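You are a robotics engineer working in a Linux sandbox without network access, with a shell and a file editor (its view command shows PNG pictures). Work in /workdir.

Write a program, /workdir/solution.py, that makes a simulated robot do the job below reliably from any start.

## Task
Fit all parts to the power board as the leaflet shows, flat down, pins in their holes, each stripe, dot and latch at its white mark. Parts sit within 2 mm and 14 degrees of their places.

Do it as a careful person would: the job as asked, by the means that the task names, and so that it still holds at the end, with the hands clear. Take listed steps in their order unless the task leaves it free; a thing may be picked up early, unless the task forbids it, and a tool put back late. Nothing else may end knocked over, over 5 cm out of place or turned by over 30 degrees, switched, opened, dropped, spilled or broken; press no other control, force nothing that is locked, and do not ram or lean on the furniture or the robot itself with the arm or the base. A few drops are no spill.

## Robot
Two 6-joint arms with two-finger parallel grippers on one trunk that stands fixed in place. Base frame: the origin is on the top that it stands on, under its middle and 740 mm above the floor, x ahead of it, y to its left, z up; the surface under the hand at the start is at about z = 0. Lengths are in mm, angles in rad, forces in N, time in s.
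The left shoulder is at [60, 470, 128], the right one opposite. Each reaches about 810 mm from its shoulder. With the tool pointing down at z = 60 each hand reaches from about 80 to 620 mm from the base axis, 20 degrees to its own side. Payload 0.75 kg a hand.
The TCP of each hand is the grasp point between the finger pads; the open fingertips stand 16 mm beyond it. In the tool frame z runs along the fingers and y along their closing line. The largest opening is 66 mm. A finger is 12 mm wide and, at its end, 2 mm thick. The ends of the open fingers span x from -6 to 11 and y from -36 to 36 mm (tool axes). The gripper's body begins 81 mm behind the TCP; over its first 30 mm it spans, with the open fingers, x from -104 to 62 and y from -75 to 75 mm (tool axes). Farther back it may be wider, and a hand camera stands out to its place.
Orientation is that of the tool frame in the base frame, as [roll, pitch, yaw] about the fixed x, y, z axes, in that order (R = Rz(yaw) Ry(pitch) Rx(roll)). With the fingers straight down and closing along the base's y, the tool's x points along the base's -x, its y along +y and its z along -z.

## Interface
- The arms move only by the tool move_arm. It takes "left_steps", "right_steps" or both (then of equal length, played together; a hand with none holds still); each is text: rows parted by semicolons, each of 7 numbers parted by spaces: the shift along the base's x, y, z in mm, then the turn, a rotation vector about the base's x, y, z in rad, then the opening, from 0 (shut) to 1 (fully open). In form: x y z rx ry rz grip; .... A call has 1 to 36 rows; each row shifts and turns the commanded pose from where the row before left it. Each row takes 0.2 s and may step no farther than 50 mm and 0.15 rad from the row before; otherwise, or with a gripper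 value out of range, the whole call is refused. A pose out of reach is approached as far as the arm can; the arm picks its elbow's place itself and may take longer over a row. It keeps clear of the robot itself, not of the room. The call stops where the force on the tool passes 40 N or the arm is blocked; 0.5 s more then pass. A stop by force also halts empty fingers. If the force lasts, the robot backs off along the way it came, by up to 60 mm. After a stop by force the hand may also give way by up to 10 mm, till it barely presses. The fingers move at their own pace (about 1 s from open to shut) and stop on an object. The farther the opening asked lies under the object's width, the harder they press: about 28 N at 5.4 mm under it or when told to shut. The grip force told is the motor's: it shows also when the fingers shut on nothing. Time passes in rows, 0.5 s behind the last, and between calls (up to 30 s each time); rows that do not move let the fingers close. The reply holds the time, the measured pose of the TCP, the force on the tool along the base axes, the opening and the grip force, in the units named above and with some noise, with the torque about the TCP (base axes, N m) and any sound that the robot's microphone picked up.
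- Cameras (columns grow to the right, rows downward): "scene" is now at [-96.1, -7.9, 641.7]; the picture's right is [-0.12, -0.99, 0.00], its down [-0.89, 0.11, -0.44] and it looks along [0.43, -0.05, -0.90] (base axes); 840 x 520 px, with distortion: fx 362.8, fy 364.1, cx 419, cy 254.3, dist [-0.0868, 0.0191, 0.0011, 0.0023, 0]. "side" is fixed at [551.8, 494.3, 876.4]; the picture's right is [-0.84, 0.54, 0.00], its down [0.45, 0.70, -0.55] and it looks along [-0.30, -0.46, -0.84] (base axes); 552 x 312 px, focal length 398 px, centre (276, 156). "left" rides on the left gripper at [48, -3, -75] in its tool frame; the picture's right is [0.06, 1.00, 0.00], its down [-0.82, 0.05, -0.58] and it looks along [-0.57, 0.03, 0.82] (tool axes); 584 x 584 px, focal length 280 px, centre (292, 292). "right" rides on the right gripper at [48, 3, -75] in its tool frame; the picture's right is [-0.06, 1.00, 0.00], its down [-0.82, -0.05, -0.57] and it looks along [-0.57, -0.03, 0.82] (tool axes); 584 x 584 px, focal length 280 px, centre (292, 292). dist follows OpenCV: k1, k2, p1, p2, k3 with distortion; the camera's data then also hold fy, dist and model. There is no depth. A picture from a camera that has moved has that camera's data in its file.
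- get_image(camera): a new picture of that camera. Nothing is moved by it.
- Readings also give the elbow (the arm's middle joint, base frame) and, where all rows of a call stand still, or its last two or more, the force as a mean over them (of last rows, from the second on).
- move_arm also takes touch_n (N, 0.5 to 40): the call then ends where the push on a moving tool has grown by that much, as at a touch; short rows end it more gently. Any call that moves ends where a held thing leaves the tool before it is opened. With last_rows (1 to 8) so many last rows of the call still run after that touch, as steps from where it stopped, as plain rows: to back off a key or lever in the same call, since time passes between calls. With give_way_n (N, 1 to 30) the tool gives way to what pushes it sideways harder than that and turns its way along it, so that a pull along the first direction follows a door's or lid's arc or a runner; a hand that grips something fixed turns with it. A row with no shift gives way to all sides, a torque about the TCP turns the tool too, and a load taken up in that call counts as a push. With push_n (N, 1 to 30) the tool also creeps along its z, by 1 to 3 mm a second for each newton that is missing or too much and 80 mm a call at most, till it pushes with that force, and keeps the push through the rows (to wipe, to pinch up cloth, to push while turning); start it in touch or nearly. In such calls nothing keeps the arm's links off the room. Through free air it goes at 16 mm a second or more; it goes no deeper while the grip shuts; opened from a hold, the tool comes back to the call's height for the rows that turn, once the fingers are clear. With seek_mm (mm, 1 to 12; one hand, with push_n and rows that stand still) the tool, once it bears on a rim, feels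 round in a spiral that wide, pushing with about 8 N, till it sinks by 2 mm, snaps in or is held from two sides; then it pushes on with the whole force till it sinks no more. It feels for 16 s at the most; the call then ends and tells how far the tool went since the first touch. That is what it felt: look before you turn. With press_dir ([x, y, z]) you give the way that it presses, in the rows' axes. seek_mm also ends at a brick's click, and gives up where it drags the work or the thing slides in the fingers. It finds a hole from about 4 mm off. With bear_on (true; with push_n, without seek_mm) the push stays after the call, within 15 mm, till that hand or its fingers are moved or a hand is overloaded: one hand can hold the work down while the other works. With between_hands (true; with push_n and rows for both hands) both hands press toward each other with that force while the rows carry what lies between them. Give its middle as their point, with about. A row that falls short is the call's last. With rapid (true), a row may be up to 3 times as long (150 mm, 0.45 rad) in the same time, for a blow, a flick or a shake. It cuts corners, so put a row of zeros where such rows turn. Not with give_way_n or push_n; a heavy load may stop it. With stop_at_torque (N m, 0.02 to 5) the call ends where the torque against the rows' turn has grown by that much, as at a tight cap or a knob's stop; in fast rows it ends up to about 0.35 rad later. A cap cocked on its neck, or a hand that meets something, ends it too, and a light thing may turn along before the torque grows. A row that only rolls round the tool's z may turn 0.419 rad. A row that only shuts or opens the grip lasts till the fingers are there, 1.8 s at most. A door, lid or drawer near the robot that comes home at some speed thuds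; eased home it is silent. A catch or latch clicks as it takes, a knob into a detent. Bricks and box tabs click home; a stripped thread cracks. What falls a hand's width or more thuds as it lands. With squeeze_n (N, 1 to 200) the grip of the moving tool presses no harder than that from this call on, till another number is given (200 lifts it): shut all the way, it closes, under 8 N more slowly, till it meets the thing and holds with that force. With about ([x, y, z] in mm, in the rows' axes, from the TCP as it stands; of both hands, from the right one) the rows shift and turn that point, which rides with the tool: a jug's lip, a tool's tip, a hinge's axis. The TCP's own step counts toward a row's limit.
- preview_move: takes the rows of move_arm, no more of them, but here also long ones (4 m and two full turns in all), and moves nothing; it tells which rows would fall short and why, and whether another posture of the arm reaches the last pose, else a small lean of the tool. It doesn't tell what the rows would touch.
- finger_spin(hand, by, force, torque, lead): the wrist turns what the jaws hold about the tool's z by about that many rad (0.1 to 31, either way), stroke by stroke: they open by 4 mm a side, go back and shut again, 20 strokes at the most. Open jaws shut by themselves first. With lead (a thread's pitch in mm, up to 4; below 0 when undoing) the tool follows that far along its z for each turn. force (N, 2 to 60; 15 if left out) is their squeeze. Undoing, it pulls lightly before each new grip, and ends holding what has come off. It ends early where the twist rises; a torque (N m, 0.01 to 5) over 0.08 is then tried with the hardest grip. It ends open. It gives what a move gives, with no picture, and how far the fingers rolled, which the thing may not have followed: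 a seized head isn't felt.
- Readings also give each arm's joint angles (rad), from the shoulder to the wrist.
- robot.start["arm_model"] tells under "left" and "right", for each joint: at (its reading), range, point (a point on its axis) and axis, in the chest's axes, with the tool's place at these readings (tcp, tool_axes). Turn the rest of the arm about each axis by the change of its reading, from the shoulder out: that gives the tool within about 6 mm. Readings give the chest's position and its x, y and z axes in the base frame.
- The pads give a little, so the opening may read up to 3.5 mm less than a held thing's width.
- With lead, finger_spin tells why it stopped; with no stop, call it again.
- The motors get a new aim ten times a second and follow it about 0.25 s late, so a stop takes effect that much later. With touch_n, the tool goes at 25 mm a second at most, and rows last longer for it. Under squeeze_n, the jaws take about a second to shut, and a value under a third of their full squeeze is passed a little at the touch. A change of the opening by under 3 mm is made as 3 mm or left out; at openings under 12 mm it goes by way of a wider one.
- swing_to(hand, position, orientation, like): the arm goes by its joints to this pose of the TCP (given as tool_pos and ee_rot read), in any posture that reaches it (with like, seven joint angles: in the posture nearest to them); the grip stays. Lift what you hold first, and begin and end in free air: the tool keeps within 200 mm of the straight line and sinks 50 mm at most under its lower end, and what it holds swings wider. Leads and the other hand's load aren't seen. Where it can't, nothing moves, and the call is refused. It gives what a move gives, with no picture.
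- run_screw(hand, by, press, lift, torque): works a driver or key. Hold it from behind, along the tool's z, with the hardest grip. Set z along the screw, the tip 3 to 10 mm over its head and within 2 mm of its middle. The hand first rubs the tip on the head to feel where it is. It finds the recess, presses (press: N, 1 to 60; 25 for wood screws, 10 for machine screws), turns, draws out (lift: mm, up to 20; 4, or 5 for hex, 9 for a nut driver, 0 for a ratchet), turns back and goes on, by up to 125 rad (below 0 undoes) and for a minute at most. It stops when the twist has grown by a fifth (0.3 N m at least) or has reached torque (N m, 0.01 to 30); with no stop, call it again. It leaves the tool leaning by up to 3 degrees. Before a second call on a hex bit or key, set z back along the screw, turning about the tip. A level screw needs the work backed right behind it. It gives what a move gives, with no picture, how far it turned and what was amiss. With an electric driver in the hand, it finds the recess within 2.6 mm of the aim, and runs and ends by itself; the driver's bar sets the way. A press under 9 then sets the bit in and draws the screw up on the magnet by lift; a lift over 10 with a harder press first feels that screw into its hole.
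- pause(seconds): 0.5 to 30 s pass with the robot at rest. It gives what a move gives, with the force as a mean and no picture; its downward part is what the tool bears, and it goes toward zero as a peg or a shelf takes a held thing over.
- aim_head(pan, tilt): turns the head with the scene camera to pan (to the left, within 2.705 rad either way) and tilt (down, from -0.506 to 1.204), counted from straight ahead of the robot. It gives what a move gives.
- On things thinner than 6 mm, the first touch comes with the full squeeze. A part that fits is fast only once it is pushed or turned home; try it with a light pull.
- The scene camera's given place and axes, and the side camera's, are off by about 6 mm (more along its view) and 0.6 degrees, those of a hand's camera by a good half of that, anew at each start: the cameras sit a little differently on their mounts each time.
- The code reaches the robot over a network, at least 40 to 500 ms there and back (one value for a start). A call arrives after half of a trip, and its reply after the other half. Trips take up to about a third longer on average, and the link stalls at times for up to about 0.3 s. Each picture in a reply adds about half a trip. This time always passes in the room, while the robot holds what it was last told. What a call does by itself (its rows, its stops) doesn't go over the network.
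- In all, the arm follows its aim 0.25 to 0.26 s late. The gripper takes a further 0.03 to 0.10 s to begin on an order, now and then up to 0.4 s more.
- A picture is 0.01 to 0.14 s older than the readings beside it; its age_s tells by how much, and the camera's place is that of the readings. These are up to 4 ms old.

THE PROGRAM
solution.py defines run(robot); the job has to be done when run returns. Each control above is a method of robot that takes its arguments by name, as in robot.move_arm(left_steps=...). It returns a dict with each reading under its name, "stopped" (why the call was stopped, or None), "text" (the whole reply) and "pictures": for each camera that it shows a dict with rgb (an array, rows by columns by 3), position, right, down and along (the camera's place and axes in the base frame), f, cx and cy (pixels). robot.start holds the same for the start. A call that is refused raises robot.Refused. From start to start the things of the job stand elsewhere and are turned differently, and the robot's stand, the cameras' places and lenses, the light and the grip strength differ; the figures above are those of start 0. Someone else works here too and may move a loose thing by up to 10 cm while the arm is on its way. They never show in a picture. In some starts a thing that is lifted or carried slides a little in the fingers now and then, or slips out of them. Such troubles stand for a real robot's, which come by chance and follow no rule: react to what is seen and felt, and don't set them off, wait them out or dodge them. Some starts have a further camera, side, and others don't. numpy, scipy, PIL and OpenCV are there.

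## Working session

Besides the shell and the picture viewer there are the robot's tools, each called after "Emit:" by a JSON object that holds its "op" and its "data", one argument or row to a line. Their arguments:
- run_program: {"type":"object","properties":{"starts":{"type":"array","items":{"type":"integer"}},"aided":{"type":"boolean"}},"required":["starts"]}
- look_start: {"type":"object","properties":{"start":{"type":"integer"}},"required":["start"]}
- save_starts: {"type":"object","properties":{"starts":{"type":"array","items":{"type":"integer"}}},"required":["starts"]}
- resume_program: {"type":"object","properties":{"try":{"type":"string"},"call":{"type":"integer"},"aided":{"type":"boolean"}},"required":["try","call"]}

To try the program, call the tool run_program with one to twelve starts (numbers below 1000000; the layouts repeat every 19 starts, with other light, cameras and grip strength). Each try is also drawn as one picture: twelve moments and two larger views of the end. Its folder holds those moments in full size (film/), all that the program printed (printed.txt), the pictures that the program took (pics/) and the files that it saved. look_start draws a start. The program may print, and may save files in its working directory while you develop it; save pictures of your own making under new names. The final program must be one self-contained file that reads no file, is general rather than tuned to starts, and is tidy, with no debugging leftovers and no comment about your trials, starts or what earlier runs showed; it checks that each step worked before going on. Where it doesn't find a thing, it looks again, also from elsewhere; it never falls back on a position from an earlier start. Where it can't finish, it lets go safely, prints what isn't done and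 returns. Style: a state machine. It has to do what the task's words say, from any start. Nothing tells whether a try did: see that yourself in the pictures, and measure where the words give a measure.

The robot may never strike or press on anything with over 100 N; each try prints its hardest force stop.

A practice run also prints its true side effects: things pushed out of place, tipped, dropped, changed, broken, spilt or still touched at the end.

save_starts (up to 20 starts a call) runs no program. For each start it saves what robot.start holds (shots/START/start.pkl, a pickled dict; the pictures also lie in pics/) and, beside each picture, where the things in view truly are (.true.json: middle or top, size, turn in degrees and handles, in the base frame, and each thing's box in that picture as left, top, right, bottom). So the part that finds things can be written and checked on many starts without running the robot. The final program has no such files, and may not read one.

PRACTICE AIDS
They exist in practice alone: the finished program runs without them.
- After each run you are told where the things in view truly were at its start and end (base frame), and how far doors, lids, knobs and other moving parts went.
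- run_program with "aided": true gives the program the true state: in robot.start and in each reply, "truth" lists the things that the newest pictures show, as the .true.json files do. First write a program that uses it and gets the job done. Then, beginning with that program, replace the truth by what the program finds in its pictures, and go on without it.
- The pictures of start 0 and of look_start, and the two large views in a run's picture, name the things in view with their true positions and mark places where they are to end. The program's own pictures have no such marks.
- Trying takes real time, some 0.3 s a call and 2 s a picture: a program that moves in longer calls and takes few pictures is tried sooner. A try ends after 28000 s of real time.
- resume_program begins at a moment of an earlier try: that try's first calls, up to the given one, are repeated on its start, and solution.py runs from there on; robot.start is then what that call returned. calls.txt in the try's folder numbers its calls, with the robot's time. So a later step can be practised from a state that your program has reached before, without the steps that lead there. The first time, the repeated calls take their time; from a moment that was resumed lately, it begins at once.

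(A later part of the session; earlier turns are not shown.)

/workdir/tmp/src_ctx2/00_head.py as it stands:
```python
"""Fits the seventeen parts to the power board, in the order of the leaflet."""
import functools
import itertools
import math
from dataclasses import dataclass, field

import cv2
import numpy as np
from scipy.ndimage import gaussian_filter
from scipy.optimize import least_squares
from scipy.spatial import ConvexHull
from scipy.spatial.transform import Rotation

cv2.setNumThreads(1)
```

```bash
cd /workdir; cat src/00_head.py src/10_geometry.py src/45_room.py src/50_arm.py
```

```text
"""Fits the seventeen parts to the power board, in the order of the leaflet."""
import collections
import functools
import itertools
import math
from dataclasses import dataclass

import cv2
import numpy as np
from scipy.ndimage import gaussian_filter
from scipy.optimize import least_squares
from scipy.spatial import ConvexHull
from scipy.spatial.transform import Rotation

cv2.setNumThreads(1)
def note(*a, **k): pass #D


# ---------------------------------------------------------------- geometry

EX, EY, EZ = np.eye(3)


def about(axis, angle):
    """The turn about the x, y or z axis; like most functions here, it takes arrays as well."""
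    R, i, j = np.zeros(np.shape(angle) + (3, 3)), (axis + 1) % 3, (axis + 2) % 3
    R[..., axis, axis] = 1
    R[..., i, i] = R[..., j, j] = np.cos(angle)
    R[..., j, i] = np.sin(angle)
    R[..., i, j] = -R[..., j, i]
    return R


rx, ry, rz = (functools.partial(about, axis) for axis in range(3))


def turn(vector):
    return cv2.Rodrigues(np.asarray(vector, float))[0]


def turn_vector(R):
    return Rotation.from_matrix(R).as_rotvec()


def turn_onto(a, b):
    """The least turn that takes the direction a to the direction b."""
    return Rotation.align_vectors(b, a)[0].as_matrix()


def pose(R=np.eye(3), p=(0, 0, 0)):
    T = np.zeros(np.broadcast_shapes(np.shape(R)[:-2], np.shape(p)[:-1]) + (4, 4))
    T[..., :3, :3], T[..., :3, 3], T[..., 3, 3] = R, p, 1
    return T


def inv(T):
    return np.linalg.inv(T)


def carry(T, points):
    shift = T[..., None, :3, 3] if np.ndim(points) > 1 else T[..., :3, 3]
    return np.asarray(points, float) @ np.swapaxes(T[..., :3, :3], -1, -2) + shift


def grid(*values):
    """All combinations of these values, one flat array for each."""
    return [axis.ravel() for axis in np.meshgrid(*values, indexing='ij')]


def small(x):
    """The pose made of a shift and a rotation vector."""
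    return pose(turn(x[3:6]), x[:3])


def moved(T, shift=(0, 0, 0), spin=(0, 0, 0)):
    """T shifted along, and turned in its place about, the base's axes."""
    return pose(turn(spin) @ T[..., :3, :3], T[..., :3, 3] + shift)


def gap(A, B):
    """The shift and the turn, in the base's axes, that lead from B to A."""
    return np.r_[A[:3, 3] - B[:3, 3], turn_vector(A[:3, :3] @ B[:3, :3].T)]


def norm(v):
    return float(np.linalg.norm(v))


def lengths(vectors):
    return np.linalg.norm(vectors, axis=-1)


def unit(v):
    return np.asarray(v, float) / lengths(v)[..., None]


def wrap(angle):
    return (angle + np.pi) % (2 * np.pi) - np.pi


def yaw_of(T):
    return math.atan2(T[1, 0], T[0, 0])


# ---------------------------------------------------------------- the arms' build

SIDES = {'left': 1.0, 'right': -1.0}
# The ranges in which the joints are used: clear of the robot itself and of singular postures.
JOINT_MIN = np.array([-0.5, -0.75, 0.36, -1.9, 0.2, -2.95])
JOINT_MAX = np.array([1.31, 1.16, 2.7, 1.9, 2.12, 2.95])
UPPER_ARM, FOREARM, HAND = np.array([59.55, 0, 300.0]), 300.0, 199.7
DOWN = np.diag([-1.0, 1.0, -1.0])


def shoulder(side):
    return np.array([60.0, 470.0 * side, 128.0])


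def links(side, q):
    """The tool's pose, the elbow and the wrist at the joint angles q."""
    upper = rz(-side * q[..., 0]) @ ry(q[..., 1])
    fore = upper @ ry(q[..., 2])
    elbow = shoulder(side) + upper @ UPPER_ARM
    wrist = elbow + fore[..., 2] * FOREARM
    R = fore @ rz(-side * q[..., 3]) @ ry(q[..., 4]) @ rz(-side * q[..., 5])
    return pose(R, wrist + R[..., 2] * HAND), elbow, wrist


def forward(side, q):
    return links(side, q)[0]


def inverse(side, T):
    """The joint angles that give the tool pose T; they hold a NaN where it is too far."""
    w = T[..., :3, 3] - T[..., :3, 2] * HAND - shoulder(side)
    upper, crook = norm(UPPER_ARM), math.atan2(UPPER_ARM[0], UPPER_ARM[2])
    cosine = (lengths(w) ** 2 - upper ** 2 - FOREARM ** 2) / (2 * upper * FOREARM)
    waist, bend = np.arctan2(w[..., 1], w[..., 0]), np.arccos(np.where(abs(cosine) > 1, np.nan, cosine))
    lean = (np.arctan2(lengths(w[..., :2]), w[..., 2]) - crook
            - np.arctan2(FOREARM * np.sin(bend), upper + FOREARM * cosine))
    M = ry(-lean - bend - crook) @ rz(-waist) @ T[..., :3, :3]
    return np.stack([-side * waist, lean, bend + crook, -side * np.arctan2(M[..., 1, 2], M[..., 0, 2]),
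                     np.arccos(M[..., 2, 2].clip(-1, 1)), -side * np.arctan2(M[..., 2, 1], -M[..., 2, 0])], -1)


def camera_mount(side):
    """The hand camera's pose in the tool frame, by the drawing."""
    return pose(rz(math.radians(90 - 3.42 * side)) @ rx(math.radians(-35.11)), (48, -2.9 * side, -75))


# ---------------------------------------------------------------- pictures

class View:
    """A picture without distortion, and the pose of its camera."""

    def __init__(self, picture):
        self.rgb = np.ascontiguousarray(picture['rgb'])
        self.f, self.centre = picture['f'], np.array([picture['cx'], picture['cy']]) - 0.5
        if picture.get('dist') is not None:
            K = np.array([[self.f, 0, self.centre[0]], [0, self.f, self.centre[1]], [0, 0, 1]])
            raw = K.copy()
            raw[1, 1] = picture['fy']
            self.rgb = cv2.undistort(self.rgb, raw, np.asarray(picture['dist'], float), None, K)
        axes = np.array([picture['right'], picture['down'], picture['along']]).T
        self.told = pose(Rotation.from_matrix(axes).as_matrix(), picture['position'])
        self.pose, self.gain, self.tool, self.opening = self.told, np.ones(3), None, 0.0
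        self.size = np.array(self.rgb.shape[1::-1])

    def project(self, points, camera=None):
        camera = self.pose if camera is None else camera
        local = (points - camera[:3, 3]) @ camera[:3, :3]
        return local[..., :2] / np.maximum(local[..., 2:], 1.0) * self.f + self.centre

    def rays(self, pixels):
        flat = (np.asarray(pixels, float) - self.centre) / self.f
        return np.concatenate([flat, np.ones_like(flat[..., :1])], -1) @ self.pose[:3, :3].T

    def ground(self, pixels, z):
        """Where these pixels lie if they are at the height z."""
        rays = self.rays(pixels)
        return self.pose[:3, 3] + rays * (z - self.pose[2, 3]) / np.minimum(rays[..., 2:], -1e-3)

    def holds(self, pixels, margin=2):
        return ((pixels >= margin) & (pixels <= self.size - 1 - margin)).all(-1)

    def flatten(self, image, plane, half, step):
        """The image as seen square onto a plane (rows along its y), and where it is valid."""
        u, v = (np.arange(-round(h / step), round(h / step) + 1) * step for h in half)
        points = plane[:3, 3] + u[None, :, None] * plane[:3, 0] + v[:, None, None] * plane[:3, 1]
        pixels = self.project(points).astype(np.float32)
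        return cv2.remap(image, pixels, None, cv2.INTER_LINEAR), self.holds(pixels)


# ---------------------------------------------------------------- what is in the way

MAT_Z, FOAM_Z = 8.0, 14.0
MAT_HALF, FOAM_HALF, FOAM_X, FOAM_Y = (150.0, 320.0), (119.0, 81.0), -5.0, 235.0
LEAFLET = pose(ry(math.radians(30)), (168.5, 0, 0))  # on the station, with its x into the sheet
AMPLE = 15.0  # a clearance that is as good as any


@dataclass
class Block:
    """A box or, if round, a drum about its z axis."""
    pose: np.ndarray
    half: np.ndarray
    round: bool = False

    def __post_init__(self):
        self.half = np.array(self.half, float)
        self.span = abs(self.pose[:3, :3]) @ self.half

    def distance(self, points):
        """How far the points are outside; negative inside."""
        local = abs((points - self.pose[:3, 3]) @ self.pose[:3, :3])
        if self.round:
            local[..., 0], local[..., 1] = np.hypot(local[..., 0], local[..., 1]), 0
        local -= self.half
        return lengths(local.clip(0)) + local.max(-1).clip(None, 0)


def slab(frame, half, top, at=(0, 0), is_round=False):
    """A block that reaches from far under the table up to top."""
    return Block(pose(rz(yaw_of(frame)), (*carry(frame, (*at, 0))[:2], top - 1000)), (*half, 1000), is_round)


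def clearance(blocks, points, radii=0.0):
    """The least gap between the blocks and each set of balls, up to AMPLE."""
    flat = points.reshape(-1, 3)
    radii = np.broadcast_to(radii, points.shape[:-1]).ravel()
    low, high = (np.ascontiguousarray(flat.T + sign * (radii + AMPLE)) for sign in (-1, 1))
    gaps = np.full(len(flat), AMPLE)
    for block in blocks:
        near = np.flatnonzero(low[2] < block.pose[2, 3] + block.span[2])
        for axis in (0, 1):
            middle, span = block.pose[axis, 3], block.span[axis]
            near = near[(low[axis, near] < middle + span) & (high[axis, near] > middle - span)]
        if len(near):
            gaps[near] = np.minimum(gaps[near], block.distance(flat[near]) - radii[near])
    return gaps.reshape(points.shape[:-1]).min(-1)


@functools.cache
def hand_balls():
    """Balls that cover the shut hand and its margin: places, radii and how each moves as it opens."""
    balls = []
    for sign, back in itertools.product((-1, 1), (0, 3, 7, 11, 16, 22, 29, 37, 46, 56, 66, 76, 87)):
        half = min(5.5 + 0.33 * back, 25)
        balls += [(FINGER_X + x, sign * y, FINGER_TIP - back, 0.05 * back, sign / 2)
                  for x in np.linspace(-half, half, 3 if back < 10 else 4) for y in (0.07 * back, 2 + 0.28 * back)]
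    rail = [*zip(*grid((-25, -8, 10, 27), np.linspace(-76, 76, 11), [-71])),
            *zip(*grid((-25, 27), np.linspace(-76, 76, 7), [-105]))]
    camera = zip(*grid((38, 60), (-10, 10), (-70, -95)))
    housing = [(x, y, z) for x, z in ((-45, -100), (-62, -97), (-75, -91), (-87, -86), (-97, -102), (-106, -117),
                                      (-85, -130)) for y in (-23, -8, 8, 23)]
    balls += [(*point, 4, 0) for point in (*rail, *camera, *housing)]
    balls += [(0, 0, z, 42, 0) for z in (-130, -165, -200, -235)]
    balls = np.array(balls, float)
    return balls[:, :3], balls[:, 3], balls[:, 4:] * EY


@dataclass(eq=False)
class Part:
    shape: Shape
    pose: np.ndarray
    quality: float = 0.0  # of the fit that gave its pose
    named: bool = False  # whether a close look has borne out its kind
    read: bool = False  # whether its way round was read from above
    spun: bool = True  # whether its turn about its own axis is known
    place: Place = None  # once it is fitted

    @property
    def middle(self):
        return carry(self.pose, self.shape.middle)

    @property
    def block(self):
        if self.quality < 2 and not self.named:
            return Block(pose(p=self.middle), (self.shape.radius, self.shape.radius, self.shape.radius), True)
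        low, high = self.shape.hull.min(0), self.shape.hull.max(0)
        return Block(self.pose @ pose(p=(low + high) / 2), (high - low) / 2, self.shape.round)


class Room:
    """The work station, the board and the parts, as far as they are known."""

    def __init__(self, station, board):
        self.station, self.board, self.parts, self.slits = station, board, [], []
        self.failures = []  # the tool's poses at which a step went wrong

    def shift_board(self, board):
        self.board = board
        for part in self.parts:
            if part.place:
                part.pose = board @ part.place.pose

    def floors(self):
        """The table, the mat, the two foams and the board in its holder."""
        return [slab(pose(), (2000, 2000), 0), slab(self.station, MAT_HALF, MAT_Z),
                *(slab(self.station, FOAM_HALF, FOAM_Z, (FOAM_X, y)) for y in (-FOAM_Y, FOAM_Y)),
                slab(self.board, BOARD_HALF + 14, BOARD_Z)]

    def floor_at(self, points):
        below = np.asarray(points) * [1, 1, 0] - 20 * EZ
        return np.max([(floor.pose[2, 3] + floor.half[2]) * (floor.distance(below) < 0)
                       for floor in self.floors()], axis=0)

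    def fixtures(self):
        """The leaflets, the wall, the rag, the board's clamps, the camera's pole and the arms' feet."""
        return [Block(self.station @ LEAFLET @ pose(p=(200, 0, 0)), (200, 2000, 2000)),
                slab(self.station, (2000, 200), 900, (0, -765)),
                slab(self.station, (150, 120), 45, (0, 510)),
                *(slab(self.board, (7, 7), BOARD_Z + 5, at) for at in corners_of(*-BOARD_HALF, *BOARD_HALF)),
                Block(pose(), (42, 42, 2000), True), slab(pose(), (56, 56), 25, is_round=True),
                *(slab(pose(p=shoulder(side)), (110, 110), 170, is_round=True) for side in SIDES.values())]

    def blocks(self, *without):
        return self.floors() + self.fixtures() + [part.block for part in self.parts if part not in without]


# ---------------------------------------------------------------- one arm

FULL_OPENING = 66.0


class Setback(Exception):
    """A step did not go as planned."""


def twist_at(point, origin, axes):
    """How a shift along, and a turn about, these axes at origin move a pose at point."""
    J = np.zeros((6, 6))
    J[:3, :3] = J[3:, 3:] = axes
    J[:3, 3:] = np.cross(axes.T, point - origin).T
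    return J


def cheapest(costs, penalties, batch=24, limit=np.inf):
    """The index with the least sum of cost and penalty, and that sum; penalties are dear to work out."""
    order, best = np.argsort(costs), None
    for first in range(0, len(order), batch):
        some = order[first:first + batch]
        some = some[costs[some] < limit]
        if not len(some):
            break
        totals = costs[some] + penalties(some)
        if totals.min() < limit:
            best, limit = some[totals.argmin()], totals.min()
    return best, limit


class Arm:
    """An arm. Its joint angles are as the motors read them; its poses are the true ones, once calibrated."""
    PARK = np.array([0.1, -0.2, 1.55, 0, 1.7, 0])

    def __init__(self, robot, name):
        self.robot, self.name, self.side = robot, name, SIDES[name]
        self.errors = np.zeros(18)  # of its base (6), its joints' zeros (6) and its camera's mount (6)
        self.bias = np.zeros(6)  # of the joints' readings against those that come with a picture
        self.edge = np.zeros(6)  # where each joint's command lies in its play, from -1 to 1
        self.grip, self.gain = FULL_OPENING, np.ones(3)
        self.load = np.zeros((0, 3))  # the corners of what it holds, in the tool frame
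        self.take(robot.start)

    def take(self, reply):
        self.reply, self.opening = reply, reply[self.name + '_opening']
        self.q = np.delete(reply[self.name + '_joint angles'], 2) + self.bias

    def tool_at(self, q):
        return small(self.errors[:6]) @ forward(self.side, q + self.errors[6:12])

    def joints_for(self, T):
        return inverse(self.side, inv(small(self.errors[:6])) @ T) - self.errors[6:12]

    @property
    def mount(self):
        return small(self.errors[12:]) @ camera_mount(self.side)

    @property
    def tool(self):
        return self.tool_at(self.q)

    def look(self):
        view = View(self.robot.get_image(camera=self.name)['pictures'][self.name])
        change = wrap(inverse(self.side, view.told @ inv(camera_mount(self.side))) - self.q)
        if abs(change).max() < 0.1:
            self.bias, self.q = self.bias + 0.3 * change, self.q + change
        view.q, view.tool, view.opening, view.gain = self.q, self.tool, self.opening, self.gain
        view.pose = view.tool @ self.mount
        note(view=view, arm=self.name) #D
        return view

    def jacobian(self, q, point):
        """How each of the errors moves a pose at this point that rides on the hand."""
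        q = q + self.errors[6:12]
        T, elbow, wrist = links(self.side, q)
        s, upper = -self.side, rz(-self.side * q[0])
        fore = upper @ ry(q[1] + q[2])
        axes = np.array([s * EZ, upper[:, 1], upper[:, 1], s * fore[:, 2],
                         (fore @ rz(s * q[3]))[:, 1], s * T[:3, 2]])
        pivots = np.array([shoulder(self.side)] * 2 + [elbow] + [wrist] * 3)
        return np.c_[twist_at(point, np.zeros(3), np.eye(3)), np.r_[np.cross(axes, point - pivots).T, axes.T],
                     twist_at(point, T[:3, 3], T[:3, :3])]

    def strain(self, q):
        """A cost that grows toward the ends of the joints' ranges and the singular postures."""
        room = np.minimum(q - JOINT_MIN, JOINT_MAX - q)
        room[..., 4] = np.minimum(room[..., 4], q[..., 4] + self.errors[10] - JOINT_MIN[4])
        cost = ((1 - room / (0.1, 0.2, 0.3, 0.5, 0.4, 0.3)).clip(0) ** 2).sum(-1) + 0.15 * q[..., 3] ** 2
        return np.where((room > 0).all(-1), cost, np.inf)

    def limb_clearance(self, blocks, q):
        _, elbow, wrist = links(self.side, q + self.errors[6:12])
        crook = elbow - (rz(-self.side * q[..., 0]) @ ry(q[..., 1]))[..., 0] * UPPER_ARM[0]
        limbs = np.stack([crook, elbow, *(wrist + share * (elbow - wrist) for share in (0.15, 0.3, 0.45, 0.6))], -2)
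        return clearance(blocks, carry(small(self.errors[:6]), limbs), np.array([10, 50, 35, 35, 35, 35]))

    def clearance(self, blocks, q):
        """How far the arm and its load keep from the blocks in each of these postures."""
        points, radii, spread = hand_balls()
        points = carry(self.tool_at(q), np.vstack([points + spread * self.grip_width, self.load]))
        return np.minimum(clearance(blocks, points, np.r_[radii, np.zeros(len(self.load))]),
                          self.limb_clearance(blocks, q))

    @property
    def grip_width(self):
        return max(self.grip, self.opening)

    @staticmethod
    def friction(q):
        """How far gravity takes each joint past its command, and half the play about that."""
        reach = ry(q[1])[0] @ UPPER_ARM
        return (np.array([0, 13.8 + 0.055 * reach, 6.5, 0, 0, 0]) / 1000,
                np.array([3, 15.4 + 0.028 * reach, 8.5, 3, 4.5, 4]) / 1000)

    def command_for(self, q, edge):
        sag, play = self.friction(q)
        return q - sag + play * edge

    def rows(self, start, end, stride):
        for count in itertools.count(1):
            poses = forward(self.side, np.linspace(start, end, count + 1))
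            steps = np.c_[np.diff(poses[:, :3, 3], axis=0), turn_vector(poses[1:, :3, :3] @ inv(poses[:-1])[:, :3, :3])]
            if lengths(steps[:, :3]).max() <= stride and lengths(steps[:, 3:]).max() <= 0.14:
                return list(steps)

    def play(self, steps, **options):
        for first in range(0, len(steps), 36):
            text = '; '.join('%.3f %.3f %.3f %.6f %.6f %.6f %.4f' % (*step, self.grip / FULL_OPENING)
                             for step in steps[first:first + 36])
            self.take(self.robot.move_arm(**{self.name + '_steps': text}, **options))
            if self.reply['stopped'] or 'out of reach' in self.reply['text']:
                self.edge = np.zeros(6)
                raise Setback(self.reply['stopped'] or 'the arm fell short')

    def move(self, path, stride=45.0, share=1.0, rest=0):
        """Goes by the joints through these postures, taking up this share of their play as they reverse."""
        q, edge, steps = self.q, self.edge, []
        aim = self.command_for(q, edge)
        for goal in path:
            turned = np.where(abs(goal - q) > 0.0007, np.sign(goal - q), edge)
            slack = share * (turned - edge) * self.friction(q)[1]
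            if abs(slack).max() > 0.01 and abs(goal - q).max() > 0.01:
                steps += self.rows(aim, aim + slack, stride)
                aim, slack = aim + slack, 0
            end = aim + slack + self.command_for(goal, turned) - self.command_for(q, turned)
            steps += self.rows(aim, end, stride)
            far, aim, q, edge = abs(goal - q) > 0.01, end, goal, turned
        self.play(steps + [np.zeros(6)] * rest)
        sag, play = self.friction(self.q)
        self.edge = np.where(far, edge, ((aim - self.q + sag) / play).clip(-1, 1))

    def line(self, goal, stride=12.0, **options):
        """Goes straight to this pose of the tool."""
        way = gap(goal, self.tool)
        shares = np.linspace(0, 1, 2 + int(norm(way[:3]) / 25))[1:]
        path = self.joints_for(np.array([moved(self.tool, share * way[:3], share * way[3:]) for share in shares]))
        if not abs(np.diff([self.q, *path], axis=0)).max() < 0.8:
            raise Setback('no straight way')
        self.move(path, stride, **options)

    def nudge(self, shift, stride=4.0, share=0.8, rest=0, **options):
        """Makes a short shift without turning, drawn out sideways by what the joints' play will swallow."""
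        sag, play = self.friction(self.q)
        aim, step = self.command_for(self.q, self.edge), np.array(shift, float)
        for _ in range(30):
            change = inverse(self.side, moved(forward(self.side, aim), step)) - aim
            real = change - change.clip(-share * play * (1 + self.edge), share * play * (1 - self.edge))
            step[:2] += 0.8 * (shift - (self.tool_at(self.q + real) - self.tool)[:3, 3])[:2]
        if not norm(step - shift) < 15:
            raise Setback('no straight way')
        count = max(1, math.ceil(norm(step) / stride))
        self.play([np.r_[step / count, 0, 0, 0]] * count + [np.zeros(6)] * rest, **options)
        self.edge = ((aim + change - self.q + sag) / play).clip(-1, 1)

    def set_grip(self, width):
        self.grip = float(np.clip(width, 0, FULL_OPENING))
        self.play([np.zeros(6)])

    def route(self, blocks, goal):
        """Postures that lead to goal with room to spare, or None."""
        least = self.clearance(blocks, np.array([self.q, goal]))
        ends = self.tool_at(np.array([self.q, goal]))
        inward = -unit((ends[:, :3, 3] - shoulder(self.side)) * [1, 1, 0])
        paths = []
        for height, back in ((0, 0), (70, 0), (110, 0), (110, 50), (170, 70), (240, 120)):
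            rise = (height - ends[:, 2, 3]).clip(0)
            vias = self.joints_for(moved(ends, rise[:, None] * EZ + back * inward))
            paths.append([self.q, *vias[rise + back > 0], goal])
        paths += [[*path[:2], self.PARK, *path[-2:]] for path in paths[3:]]
        for path in paths:
            if np.isnan(path).any():
                continue
            postures = np.vstack([np.linspace(a, b, 2 + int(abs(b - a).max() / 0.03)) for a, b in zip(path, path[1:])])
            tips = self.tool_at(postures)[:, :3, 3]
            needed = np.minimum(least - 0.5 + 0.25 * lengths(tips[:, None] - ends[:, :3, 3]), 12).min(1)
            if (self.clearance(blocks, postures) >= needed).all():
                return path[1:]
        return None

    def travel(self, blocks, goal, then=()):
        path = self.route(blocks, goal)
        if path is None:
            raise Setback('no free way')
        self.move([*path, *then])

    def swing(self, q):
        T = forward(self.side, q)
        self.take(self.robot.swing_to(hand=self.name, position=T[:3, 3].tolist(),
                                      orientation=Rotation.from_matrix(T[:3, :3]).as_euler('xyz').tolist(),
                                      like=np.insert(q, 2, 0).tolist()))

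    def viewpoints(self, target, ranges, rng, count=700):
        """Postures at random whose camera has the target in view, and where the camera then is."""
        outward = math.atan2(*(target - shoulder(self.side))[1::-1])
        R = (rz(outward) @ ry(rng.uniform(-0.9, 0.55, count)) @ rx(rng.normal(0, 0.25, count))
             @ rz(rng.uniform(-np.pi, np.pi, count)) @ DOWN)
        seen = unit(np.c_[rng.uniform(-0.1, 0.1, count), rng.uniform(-0.4, 0, count), np.ones(count)])
        local = carry(self.mount, seen * rng.uniform(*ranges, (count, 1)))
        tools = pose(R, target - np.einsum('nij,nj->ni', R, local))
        return self.joints_for(tools), carry(tools, self.mount[:3, 3])


def calibrate(arms, sightings, board):
    """Fits the arms' errors and the board's pose to the cameras' poses as the board showed them."""
    doubt = np.r_[[3] * 3, [0.006] * 3, [0.008, 0.02, 0.02, 0.06, 0.06, 0.06], [4] * 3, [0.008] * 3]
    weight = 1 / np.r_[np.tile(doubt, len(arms)), 100, 100, 1]
    noise, focus = np.repeat([0.15, 0.0006], 3), pose(p=(0, 0, 110))
    for damping in (100, 30, 10, 3, 2, 2):
        A, b, misses = [np.diag(weight)], [-weight * np.r_[np.ravel([a.errors for a in arms]), 0, 0, 0]], []
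        for arm, q, camera in sightings:
            expected = arm.tool_at(q) @ arm.mount @ focus
            miss = gap(board @ camera @ focus, expected) / noise
            J, first = np.zeros((6, len(weight))), 18 * arms.index(arm)
            J[:, first:first + 18] = arm.jacobian(q, expected[:3, 3])
            J[:, -3:] = -twist_at(expected[:3, 3], board[:3, 3], np.eye(3))[:, [0, 1, 5]]
            misses.append(norm(miss) / 6 ** 0.5)
            trust = 1 / math.hypot(1, misses[-1] / damping)
            A.append(trust * J / noise[:, None])
            b.append(trust * miss)
        x = np.linalg.lstsq(np.vstack(A), np.concatenate(b), rcond=None)[0]
        for k, arm in enumerate(arms):
            arm.errors = arm.errors + x[18 * k:18 * k + 18]
        board = moved(board, (x[-3], x[-2], 0), x[-1] * EZ)
    return board, np.array(misses)
```

```bash
cd /workdir; cat src/55_survey.py src/60_plan.py
```

```text
# ---------------------------------------------------------------- finding the station and the parts

def balance(views, board):
    """The gains that give the board its usual brown in one camera's views."""
    points = carry(board, np.transpose(grid(np.arange(-110, 111, 7), np.arange(-65, 66, 7), [0])))
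    colours = []
    for view in views:
        pixels = view.project(points)
        x, y = pixels[view.holds(pixels)].round().astype(int).T
        colours.append(view.rgb[y, x][~finger_mask(view, 3)[y, x]])
    return BOARD_BROWN / np.median(np.vstack(colours), axis=0)


def find_station(views, step, angles):
    """The pose at which the two foams cover most of the pink in the views, and the share that is pink."""
    plane, half, pink = pose(p=(330, 0, FOAM_Z)), np.array([300, 460]), 0.0
    is_pink = likelihood('foam') > sum(likelihood(colour) for colour in ('table', 'mat', 'paper', 'board', 'cloth'))
    for view in views:
        votes = np.where(is_pink[tone_bins(view.rgb * view.gain)], 1, -1) * ~finger_mask(view, 3)
        flat, valid = view.flatten(votes.astype(np.float32), plane, half, step)
        pink = pink + flat * valid
    pink, best = pink.clip(-1, 1), (-np.inf, None)
    middle, size, apart = half / step, 2 * np.round(np.array(FOAM_HALF) / step).astype(int) + 1, round(FOAM_Y / step)
    for angle in angles:
        turned = cv2.warpAffine(pink, cv2.getRotationMatrix2D(middle, math.degrees(angle), 1), pink.shape[::-1])
        cover = cv2.blur(turned, size, borderType=cv2.BORDER_CONSTANT)
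        _, score, _, at = cv2.minMaxLoc(cover[2 * apart:] + cover[:-2 * apart])
        if score > best[0]:
            shift = (np.add(at, (0, apart)) - middle) * step - (FOAM_X, 0)
            best = score, plane @ pose(rz(angle)) @ pose(p=(*shift, -FOAM_Z))
    return best[1], best[0] / 4 + 0.5


# The slits that the left and the right foam have for pins, each by its middle and its extent.
SLITS = {
    1: [(-85, 54, 0, 8), (0, 54, 22.5, 0), (85, 56.5, 26, 0), (85, 49.5, 11, 0), (-85, 0, 22.5, 0), (-5, 0, 0, 13),
        (5, 0, 0, 13), (85, 0, 0, 10), (-83, -49, 10, 0), (-7, -54, 0, 10), (7, -54, 0, 10), (73, -54, 0, 20),
        (97, -54, 0, 15)],
    -1: [(-85, 54, 0, 6), (0, 54, 0, 5), (87.5, 54, 0, 26), (80.5, 54, 0, 11), (-85, 0, 5, 0), (0, 0, 5, 0),
         (-85, -54, 0, 12), (0, -54, 0, 5), (85, -54, 0, 18)],
}


def find_slits(views, station, side):
    """The slits of one foam, laid over the dark lines in the views, as blocks with their x along them."""
    plane, step, dark, weights = station @ pose(p=(FOAM_X, side * FOAM_Y, FOAM_Z)), 0.5, 0.0, 1e-3
    for view in views:
        red, valid = view.flatten(view.rgb[..., 0], plane, FOAM_HALF, step)
        hidden, _ = view.flatten(finger_mask(view, 6).astype(np.uint8), plane, FOAM_HALF, step)
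        ray = view.pose[:3, 3] - plane[:3, 3]
        weight = (valid & (hidden == 0)) * (250 * ray[2] / (ray @ ray)) ** 4
        dark, weights = dark + weight * (1 - red / (cv2.medianBlur(red, 21) + 1.0)).clip(0), weights + weight
    dark = cv2.GaussianBlur((dark / weights).astype(np.float32), (0, 0), 1.5)
    points = np.array([(x + t * dx, y + t * dy, 0) for x, y, dx, dy in SLITS[side] for t in np.linspace(-0.5, 0.5, 7)])
    best = pose()
    for reach in (8, 1.5, 0.4):
        x, y, angle = grid(*[np.linspace(-reach, reach, 17)] * 3)
        trials = best @ pose(rz(angle / 300), np.c_[x, y, 0 * x])
        pixels = ((carry(trials, points)[..., :2] + FOAM_HALF) / step).astype(np.float32)
        best = trials[cv2.remap(dark, pixels, None, cv2.INTER_CUBIC).sum(1).argmax()]
    note('slits', best[:2, 3], '%.2f' % np.degrees(yaw_of(best)), '%.2f' % cv2.remap(dark, pixels, None, cv2.INTER_CUBIC).mean(1).max()) #D
    return [Block(plane @ best @ pose(rz(math.atan2(dy, dx)), (x, y, 0)), ((dx + dy) / 2 + 1.2, 1.2, 4))
            for x, y, dx, dy in SLITS[side]]


@functools.cache
def likelihood_of(shape):
    """How often a kind of part shows each tone."""
    shares = np.bincount(shape.paint, shape.areas) / shape.areas.sum()
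    return sum(share * likelihood(colour) for share, colour in zip(shares, shape.colours))


# The kinds in the order in which they are sought, the large and the striking first; the last four look alike.
KINDS = ['large transformer', 'relay', 'backlight connector', 'small transformer', 'bulk capacitor', 'line choke',
         'heat sink', 'film capacitor', 'output connector', 'mains connector', 'drum choke', 'small capacitor']


def identify(views, shape, centre, slack, floor, rng, guesses=(), rivals=True):
    """The part that lies near centre: of this kind, unless one that looks alike fits better."""
    best = locate(views, shape, centre, slack, floor, rng, guesses)
    if rivals and shape.kind in KINDS[-4:] and best.quality > 1:
        for rival in [shapes()[kind] for kind in KINDS[-4:] if kind != shape.kind]:
            fit = locate(views, rival, carry(best.pose, shape.middle), 3, floor, rng)
            if fit.score > best.score:
                shape, best = rival, fit
    return Part(shape, best.pose, best.quality)


class Chart:
    """The tones that some views show just above the floors of the work area."""
    STEP, HEIGHT = 2.0, 6.0

    def __init__(self, room, views):
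        self.views = views
        x, y = np.meshgrid(np.arange(-20, 580, self.STEP), np.arange(-540, 500, self.STEP))
        self.points = np.stack([x, y, 0 * x], -1)
        self.points[..., 2] = room.floor_at(self.points) + self.HEIGHT
        self.free = np.min([block.distance(self.points) for block in room.fixtures()], axis=0) > 1
        self.layers = []
        for view in views:
            pixels = view.project(self.points).astype(np.float32)
            open_ = cv2.remap((~finger_mask(view, 4)).astype(np.uint8), pixels, None, cv2.INTER_NEAREST)
            rays = view.pose[:3, 3] - self.points
            weight = open_ * self.free * ((rays[..., 2] / lengths(rays) - 0.45).clip(0) * 300 / lengths(rays))
            rgb = cv2.remap(cv2.GaussianBlur(view.rgb, (0, 0), 0.6), pixels, None, cv2.INTER_LINEAR) * view.gain
            seen = rgb[weight > 0]
            other = 0.6 * tone_shares(seen) + 0.2 * tone_shares(seen[::3, None] * [[0.8], [0.62]]) + 0.2 * backdrop()
            self.layers.append((tone_bins(seen), other + 4e-6, weight > 0, weight[weight > 0].astype(np.float32)))

    def spots(self, shape, known):
        """The places outside the known blocks that look most like this kind of part, the best first."""
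        votes, weights = np.zeros(self.free.shape, np.float32), np.full(self.free.shape, 0.1, np.float32)
        for bins, other, where, weight in self.layers:
            votes[where] += weight * (np.log((likelihood_of(shape)[bins] + 2e-6) / other[bins]).clip(-2, 4) + 2)
            weights[where] += weight
        votes *= clearance(known, self.points[..., None, :]) > 3
        votes = cv2.GaussianBlur(votes / weights, (0, 0), 0.3 * shape.radius / self.STEP)
        reach = round((shape.radius + 10) / self.STEP)
        ring = cv2.circle(np.zeros((2 * reach + 1,) * 2, np.uint8), (reach, reach), reach, 1)
        votes -= 0.3 * cv2.dilate(votes, ring)
        peaks = (votes == cv2.dilate(votes, np.ones((11, 11), np.uint8))) & (votes > 0.3)
        return self.points[peaks][np.argsort(-votes[peaks])]

    def find(self, shape, count, known, rng):
        """As many as count parts of this kind outside the known blocks, and others that were met on the way."""
        found = []
        for rank, spot in enumerate(self.spots(shape, known)[:count + 7]):
            views, floor = self.views_of(spot, shape.radius), spot[2] - self.HEIGHT
            least = 3.1 if rank < count + 2 else 2.2
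            if views and sum(part.shape is shape and part.quality > least for part in found) < count:
                part = identify(views, shape, np.r_[spot[:2], floor + np.median(shape.size) / 2], 8, floor, rng)
                if (part.quality > (1.1 if part.shape is shape else 2) and part.middle[2] > floor - 8
                        and clearance(known, part.middle[None]) > 2):
                    found.append(part)
        kept = []
        for part in sorted(found, key=lambda part: -part.quality):
            if all(norm(part.middle - other.middle) > shape.radius for other in kept):
                kept.append(part)
        return [part for part in kept if part.shape is shape][:count] + [p for p in kept if p.shape is not shape]

    def views_of(self, point, radius, count=4):
        """The views that show this point best, each from another side."""
        ranked, rim = [], point + radius * np.r_[np.eye(3), -np.eye(3)]
        for view in self.views:
            pixels, ray = view.project(rim), view.pose[:3, 3] - point
            if view.holds(pixels).all() and ray[2] > 0.45 * norm(ray):
                x, y = pixels.astype(int).T
                if finger_mask(view, 3)[y, x].sum() < 2:
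                    ranked.append((norm(ray), view))
        chosen = []
        while ranked and len(chosen) < count:
            sides = np.array([unit(view.pose[:3, 3] - point) for view in chosen] + [-EZ])
            costs = [distance * (1 + (sides @ unit(view.pose[:3, 3] - point)).max().clip(0) ** 8)
                     for distance, view in ranked]
            chosen.append(ranked.pop(int(np.argmin(costs)))[1])
        return chosen


# ---------------------------------------------------------------- planning grips and rests

HOVER = 40.0  # how far from its goal the hand begins to go down
PICK_ROOM, BOARD_ROOM = 11.0, 7.0  # how much wider than a part the fingers open


def shortfall(value, wanted, scale, least):
    """A cost that grows as a value falls under what is wanted, and is endless under the least."""
    return np.where(value < least, np.inf, ((wanted - value).clip(0) / scale) ** 2)


def crowding(gaps):
    return shortfall(gaps, 4.5, 2.0, 1.2)


def way_out(tools):
    """The steepest direction in which the fingers can leave what lies between them."""
    return unit(EZ - tools[..., 2:3, 1] * tools[..., :3, 1])


def grips_on(shape, frames, leans, asides, depths, slants=np.eye(3)):
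    """Poses of the tool in the part's frame, and costs for how little of the part their pads cover.

    The fingers close along the frames' y, lean about it, and end so far beside and beyond the part's middle."""
    leaning, tips = ry(leans) @ DOWN, np.c_[asides, 0 * asides, depths]
    faces = np.sqrt(shape.size ** 2 @ frames ** 2) / 2 - 3
    faces[shape.round & (abs(frames[:, 2, 1]) < 0.5), 0] = 0
    dots = np.transpose(grid((-1, 0, 1), [0], np.linspace(-1, 1, 15))) * faces[:, None] @ leaning - tips[:, None]
    inside, back = 5.5 - abs(dots[..., 0]), -dots[..., 2]
    costs = (shortfall(np.minimum(inside, back).max(1), 3.5, 1.5, 1.5) + shortfall((back * (inside > 0)).max(1), 6, 3, 2)
             + (depths / 10) ** 2 + (asides / 6) ** 2)
    R = frames @ leaning @ slants
    across = R[:, :, 1] @ (shape.hull - shape.middle).T
    tips += np.outer((across.max(1) + across.min(1)) / 2, EY) - (FINGER_X, 0, FINGER_TIP)
    return pose(R, shape.middle + np.einsum('nij,nj->ni', R, tips)), costs


def square_grips(shape, spin):
    """The grips that take a part squarely by two opposite sides: poses, costs and room."""
    leans = np.radians([10, 20, 30, 38, 44, 50, 60, 75, 90, 105, 120, 130, 136, 142, 150, 165])
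    spins, leans, depths = grid(spin + np.arange(0, 6.2, np.pi / (4 if shape.round else 2)),
                                [0, *leans, *-leans, np.pi], (-7, -5, -3, -1.5, 0, 1.5, 3.5))
    grips, costs = grips_on(shape, rz(spins), leans, 0 * depths, depths)
    return grips[costs < np.inf], costs[costs < np.inf], np.full(np.isfinite(costs).sum(), PICK_ROOM)


def makeshift_grips(part, rng, count=30000):
    """Grips at random for a part that lies awkwardly: aslant, off its middle, narrow or by its ends."""
    shape, by_ends = part.shape, rng.random(count) < 0.3
    spins = rng.uniform(0, 2 * np.pi, count) if shape.round else rng.integers(0, 4, count) * np.pi / 2
    frames, leans = rz(spins) @ rx(by_ends * rng.choice([-0.5, 0.5], count) * np.pi), rng.uniform(-np.pi, np.pi, count)
    some = (frames @ ry(leans))[:, :, 2] @ part.pose[2, :3] > 0.55
    count = some.sum()
    slants = rng.normal(0, 0.2, (count, 3)) * (1, 0, 1) * rng.random((count, 1)) ** 0.5
    asides = rng.normal(0, shape.radius / 6, count)
    grips, costs = grips_on(shape, frames[some], leans[some], asides, rng.uniform(-0.6 * shape.radius, 4, count),
                            Rotation.from_rotvec(slants).as_matrix())
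    rooms = rng.uniform(5, PICK_ROOM, count)
    costs += 1 + by_ends[some] + (lengths(slants) / 0.22) ** 2 + ((PICK_ROOM - rooms) / 4) ** 2
    return grips[costs < np.inf], costs[costs < np.inf], rooms[costs < np.inf]


def width_in(shape, grips):
    """The part's width between the fingers."""
    return np.ptp(grips[..., :3, 1] @ shape.hull.T, axis=-1)


@dataclass
class Step:
    """An arm takes the part with this grip and opening, and brings it to the pose end."""
    arm: Arm
    grip: np.ndarray
    opening: float
    end: np.ndarray
    final: bool
    cost: float


class Planner:
    """Finds the cheapest chain of grips and rests that brings a part to its place.

    The stops are poses of the part: where it is, its place, and rests. The cost of having an arm at a stop
    with a grip is guessed at first, and checked against the room once a chain would use it."""
    REST, UNCHECKED = 3.0, 0.25

    def __init__(self, room, arms, part, place, holder=None, rng=None):
        """With a holder, the part is in that arm's hand; with rng, makeshift grips are tried as well."""
        self.room, self.arms, self.part, self.shape, self.holder = room, arms, part, part.shape, holder
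        self.blocks, self.goals = room.blocks(part), range(1, 2 + self.shape.two_way)
        level = holder.tool[:3, :2].T @ part.pose[:3, :3] if holder else [np.cross(EZ, part.pose[2, :3])]
        x, y, _ = min(level, key=lambda axis: abs(axis[2]))
        self.spin = math.atan2(y, x) if self.shape.round else 0.0
        square = square_grips(self.shape, self.spin)
        if holder:
            once = [inv(part.pose) @ holder.tool], [0], [PICK_ROOM]
        else:
            once = self.best_of(*makeshift_grips(part, rng)) if rng else [column[:0] for column in square]
        self.begin(*(np.concatenate(columns) for columns in zip(square, once)))
        self.again = np.r_[square[1], np.full(len(once[1]), np.inf)].astype(np.float32)
        self.add(room.board @ place.pose @ pose(rz((np.array(self.goals) - 1) * np.pi)), BOARD_Z,
                 shortfall(-self.grips[:, 2, 2], 1, 1, 0.84) ** 0.5 * 30)

    def begin(self, grips, costs, rooms):
        self.grips, self.first, self.rooms, self.widths = grips, costs, rooms, width_in(self.shape, grips)
        self.stops, self.checked = self.part.pose[None], set()
        self.costs = self.guess(self.stops, np.where(rooms + self.widths < FULL_OPENING, 0, np.inf)[None])

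    def best_of(self, grips, costs, rooms):
        self.begin(grips, costs, rooms)
        for a in range(len(self.arms)):
            self.check(0, a)
        best = np.unique(np.argsort(self.costs[0] + costs)[:, :60])
        return grips[best], costs[best], rooms[best]

    def hand(self, some, room):
        points, radii, spread = hand_balls()
        return points + spread * (self.widths[some] + room)[:, None, None], radii

    def guess(self, stops, bare):
        """The costs at these stops, given those that don't depend on the arm."""
        bare = bare + shortfall(-stops[:, 2, :3] @ self.grips[:, :3, 2].T, 1, 0.4, 0.55) + self.UNCHECKED
        stop, grip = np.nonzero(bare < np.inf)
        costs = np.full((len(stops), len(self.arms), len(self.grips)), np.inf, np.float32)
        for first in range(0, len(stop), 10000):
            s, g = stop[first:first + 10000], grip[first:first + 10000]
            for a, arm in enumerate(self.arms):
                costs[s, a, g] = bare[s, g] + arm.strain(arm.joints_for(stops[s] @ self.grips[g]))
        return costs

    def add(self, stops, floors, extra=0.0):
        points, radii = self.hand(slice(None), BOARD_ROOM)
        points = carry(self.grips, points)
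        ups, which = np.unique((stops[:, 2] - np.outer(floors, [0, 0, 0, 1])).round(3), axis=0, return_inverse=True)
        bare = np.array([crowding((points @ up[:3] + up[3] - radii).min(1)) for up in ups])[which]
        self.stops, self.costs = np.r_[self.stops, stops], np.r_[self.costs, self.guess(stops, bare + extra)]

    def check(self, stop, a):
        arm, feasible = self.arms[a], np.flatnonzero(self.costs[stop, a] < np.inf)
        floor = self.room.floor_at(carry(self.stops[stop], self.shape.middle)) if stop else -100
        for some in np.split(feasible, range(300, len(feasible), 300)) if len(feasible) else ():
            tools = self.stops[stop] @ self.grips[some]
            points, radii = self.hand(some, BOARD_ROOM if stop in self.goals else self.rooms[some])
            points, out = carry(tools, points), way_out(tools)
            gaps = np.min([clearance(self.blocks, points, radii), arm.limb_clearance(self.blocks, arm.joints_for(tools)),
                           clearance(self.blocks, points + 15 * out[:, None], radii)], axis=0)
            extra = crowding(gaps) - crowding((points[..., 2] - radii).min(1) - floor).clip(0, 10) - self.UNCHECKED
            for failure in self.room.failures:
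                extra += 3 * np.exp(-(((tools - failure) / (0.4, 0.4, 0.4, 10)) ** 2).sum((1, 2)))
            self.costs[stop, a, some] += extra + 0.3 * arm.strain(arm.joints_for(moved(tools, HOVER * out)))
        self.checked.add((stop, a))

    def free_round(self, points):
        """How much room the part would have at these points of the floor."""
        things = self.room.fixtures() + [part.block for part in self.room.parts if part is not self.part]
        return np.min([block.distance(points + 6 * EZ) for block in things], axis=0) - self.shape.radius

    def spots(self, xs, ys, count):
        """Places of the station that are level, clear of other things and apart from each other."""
        points = carry(self.room.station, np.transpose(grid(xs, ys, [0])))
        points[:, 2] = self.room.floor_at(points)
        ring = (self.shape.radius + 2) * rz(np.arange(8) * np.pi / 4)[:, :, 0]
        level = (self.room.floor_at(points[:, None] + ring) == points[:, 2:]).all(1) & (points[:, 2] < BOARD_Z)
        for slit in self.room.slits:
            level &= slit.distance(points) > self.shape.radius
        free = self.free_round(points)
        merit = np.where(level & (free > 9), free.clip(0, 45) - 0.15 * lengths(points - self.room.board[:3, 3]), -np.inf)
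        chosen = []
        while len(chosen) < count and merit.max() > -np.inf:
            chosen.append(points[merit.argmax()])
            merit[lengths(points - chosen[-1]) < 45] = -np.inf
        return chosen

    def add_rests(self, spots, downs, extra=0.0):
        """Adds the part's poses at these spots, with each of these directions of its own down."""
        stops, floors, middle = [], [], self.shape.middle
        for spot, down in itertools.product(spots, downs):
            R = rz(np.arange(12) * np.pi / 6) @ turn_onto(down, -EZ)
            stops += list(pose(R, spot + ((self.shape.hull - middle) @ down).max() * EZ - R @ middle))
            floors += [spot[2]] * len(R)
        if stops:
            self.add(np.array(stops), floors, extra)

    def add_slits(self):
        """Adds the poses in which the part stands on the foam with its pins in slits."""
        pins, stops, slack = np.insert(PINS[self.shape.kind], 2, 0, axis=1), [], []
        for slit, angle in itertools.product(self.room.slits, (0, np.pi)):
            T = slit.pose @ pose(rz(angle)) @ pose(p=-pins[0] * EY)
            sunk = np.min([other.distance(carry(T, pins)) for other in self.room.slits], axis=0) < -0.6
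            if sunk.all() and self.free_round(T[:3, 3]) > 0:
                stops.append(T)
                slack.append(slit.half[0] + pins[0, 0])
        if stops:
            self.add(np.array(stops), np.full(len(stops), FOAM_Z), shortfall(np.array(slack), 3.5, 3, 0)[:, None])

    def chain(self):
        """The cost of the cheapest chain by what is known, and its stops, arms and grips."""
        rests, upright = self.costs[self.goals.stop:], self.stops[self.goals.stop:, 2, 2] > 0.9
        onward, from_rests = [self.costs[self.goals].min(0)], []
        for count in range(4 if len(rests) else 0):
            from_rests.append((rests + (onward[-1] + self.again)).min((1, 2)) + self.REST)
            from_rests[-1][upright & (not self.part.spun) if count else ~upright] = np.inf
            onward.append((rests + from_rests[-1][:, None, None]).min(0))
        taking = self.costs[0] + self.first
        if self.holder:
            taking[:] = np.inf
            taking[self.arms.index(self.holder), -1] = 0
        totals = taking + onward
        totals[:2 if not self.part.spun else 0 if self.part.read else 1] = np.inf
        count, a, g = np.unravel_index(totals.argmin(), totals.shape)
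        links = [(0, a, g)]
        for left in reversed(range(count)):
            stop = self.goals.stop + (rests[:, a, g] + from_rests[left]).argmin()
            links.append((stop, a, g))
            a, g = np.unravel_index((self.costs[stop] + onward[left] + self.again).argmin(), taking.shape)
            links.append((stop, a, g))
        return totals.min(), links + [(1 + self.costs[self.goals, a, g].argmin(), a, g)]

    def solve(self):
        while True:
            cost, links = self.chain()
            unchecked = {link[:2] for link in links[bool(self.holder):]} - self.checked
            if cost == np.inf or not unchecked:
                return cost, links
            for stop, a in unchecked:
                self.check(stop, a)

    def first_step(self):
        """The first step of the cheapest chain; its cost is endless if there is none."""
        cost, links = self.solve()
        foam = [spot for side in (-1, 1) for spot in
                self.spots(FOAM_X + np.arange(-100, 101, 10), side * FOAM_Y + np.arange(-60, 61, 10), 6)]
        near = self.spots(np.arange(-200, -90, 10), np.arange(-150, 151, 10), 4)
        if cost > self.REST + 0.5:
            if self.shape.stands:
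                self.add_rests(foam + near, [-EZ])
            else:
                self.add_slits()
            cost, links = self.solve()
        if cost > 2 * self.REST + 3:
            for down in (EX, -EX, EY, -EY, EZ):
                steady = any(down @ side > 0.5 for side in self.shape.sides)
                self.add_rests(near + foam[::3], [rz(self.spin) @ down], 0 if steady else 0.7)
            cost, links = self.solve()
        self.links = links #D
        stop, a, g = links[1]
        return Step(self.arms[a], self.grips[g], self.widths[g] + self.rooms[g], self.stops[stop], stop in self.goals, cost)


def plan(room, arms, part, place, rng):
    """The first step for a part that lies loose."""
    step = Planner(room, arms, part, place).first_step()
    if step.cost > 11:
        step = min(step, Planner(room, arms, part, place, rng=rng).first_step(), key=lambda step: step.cost)
    return step
```

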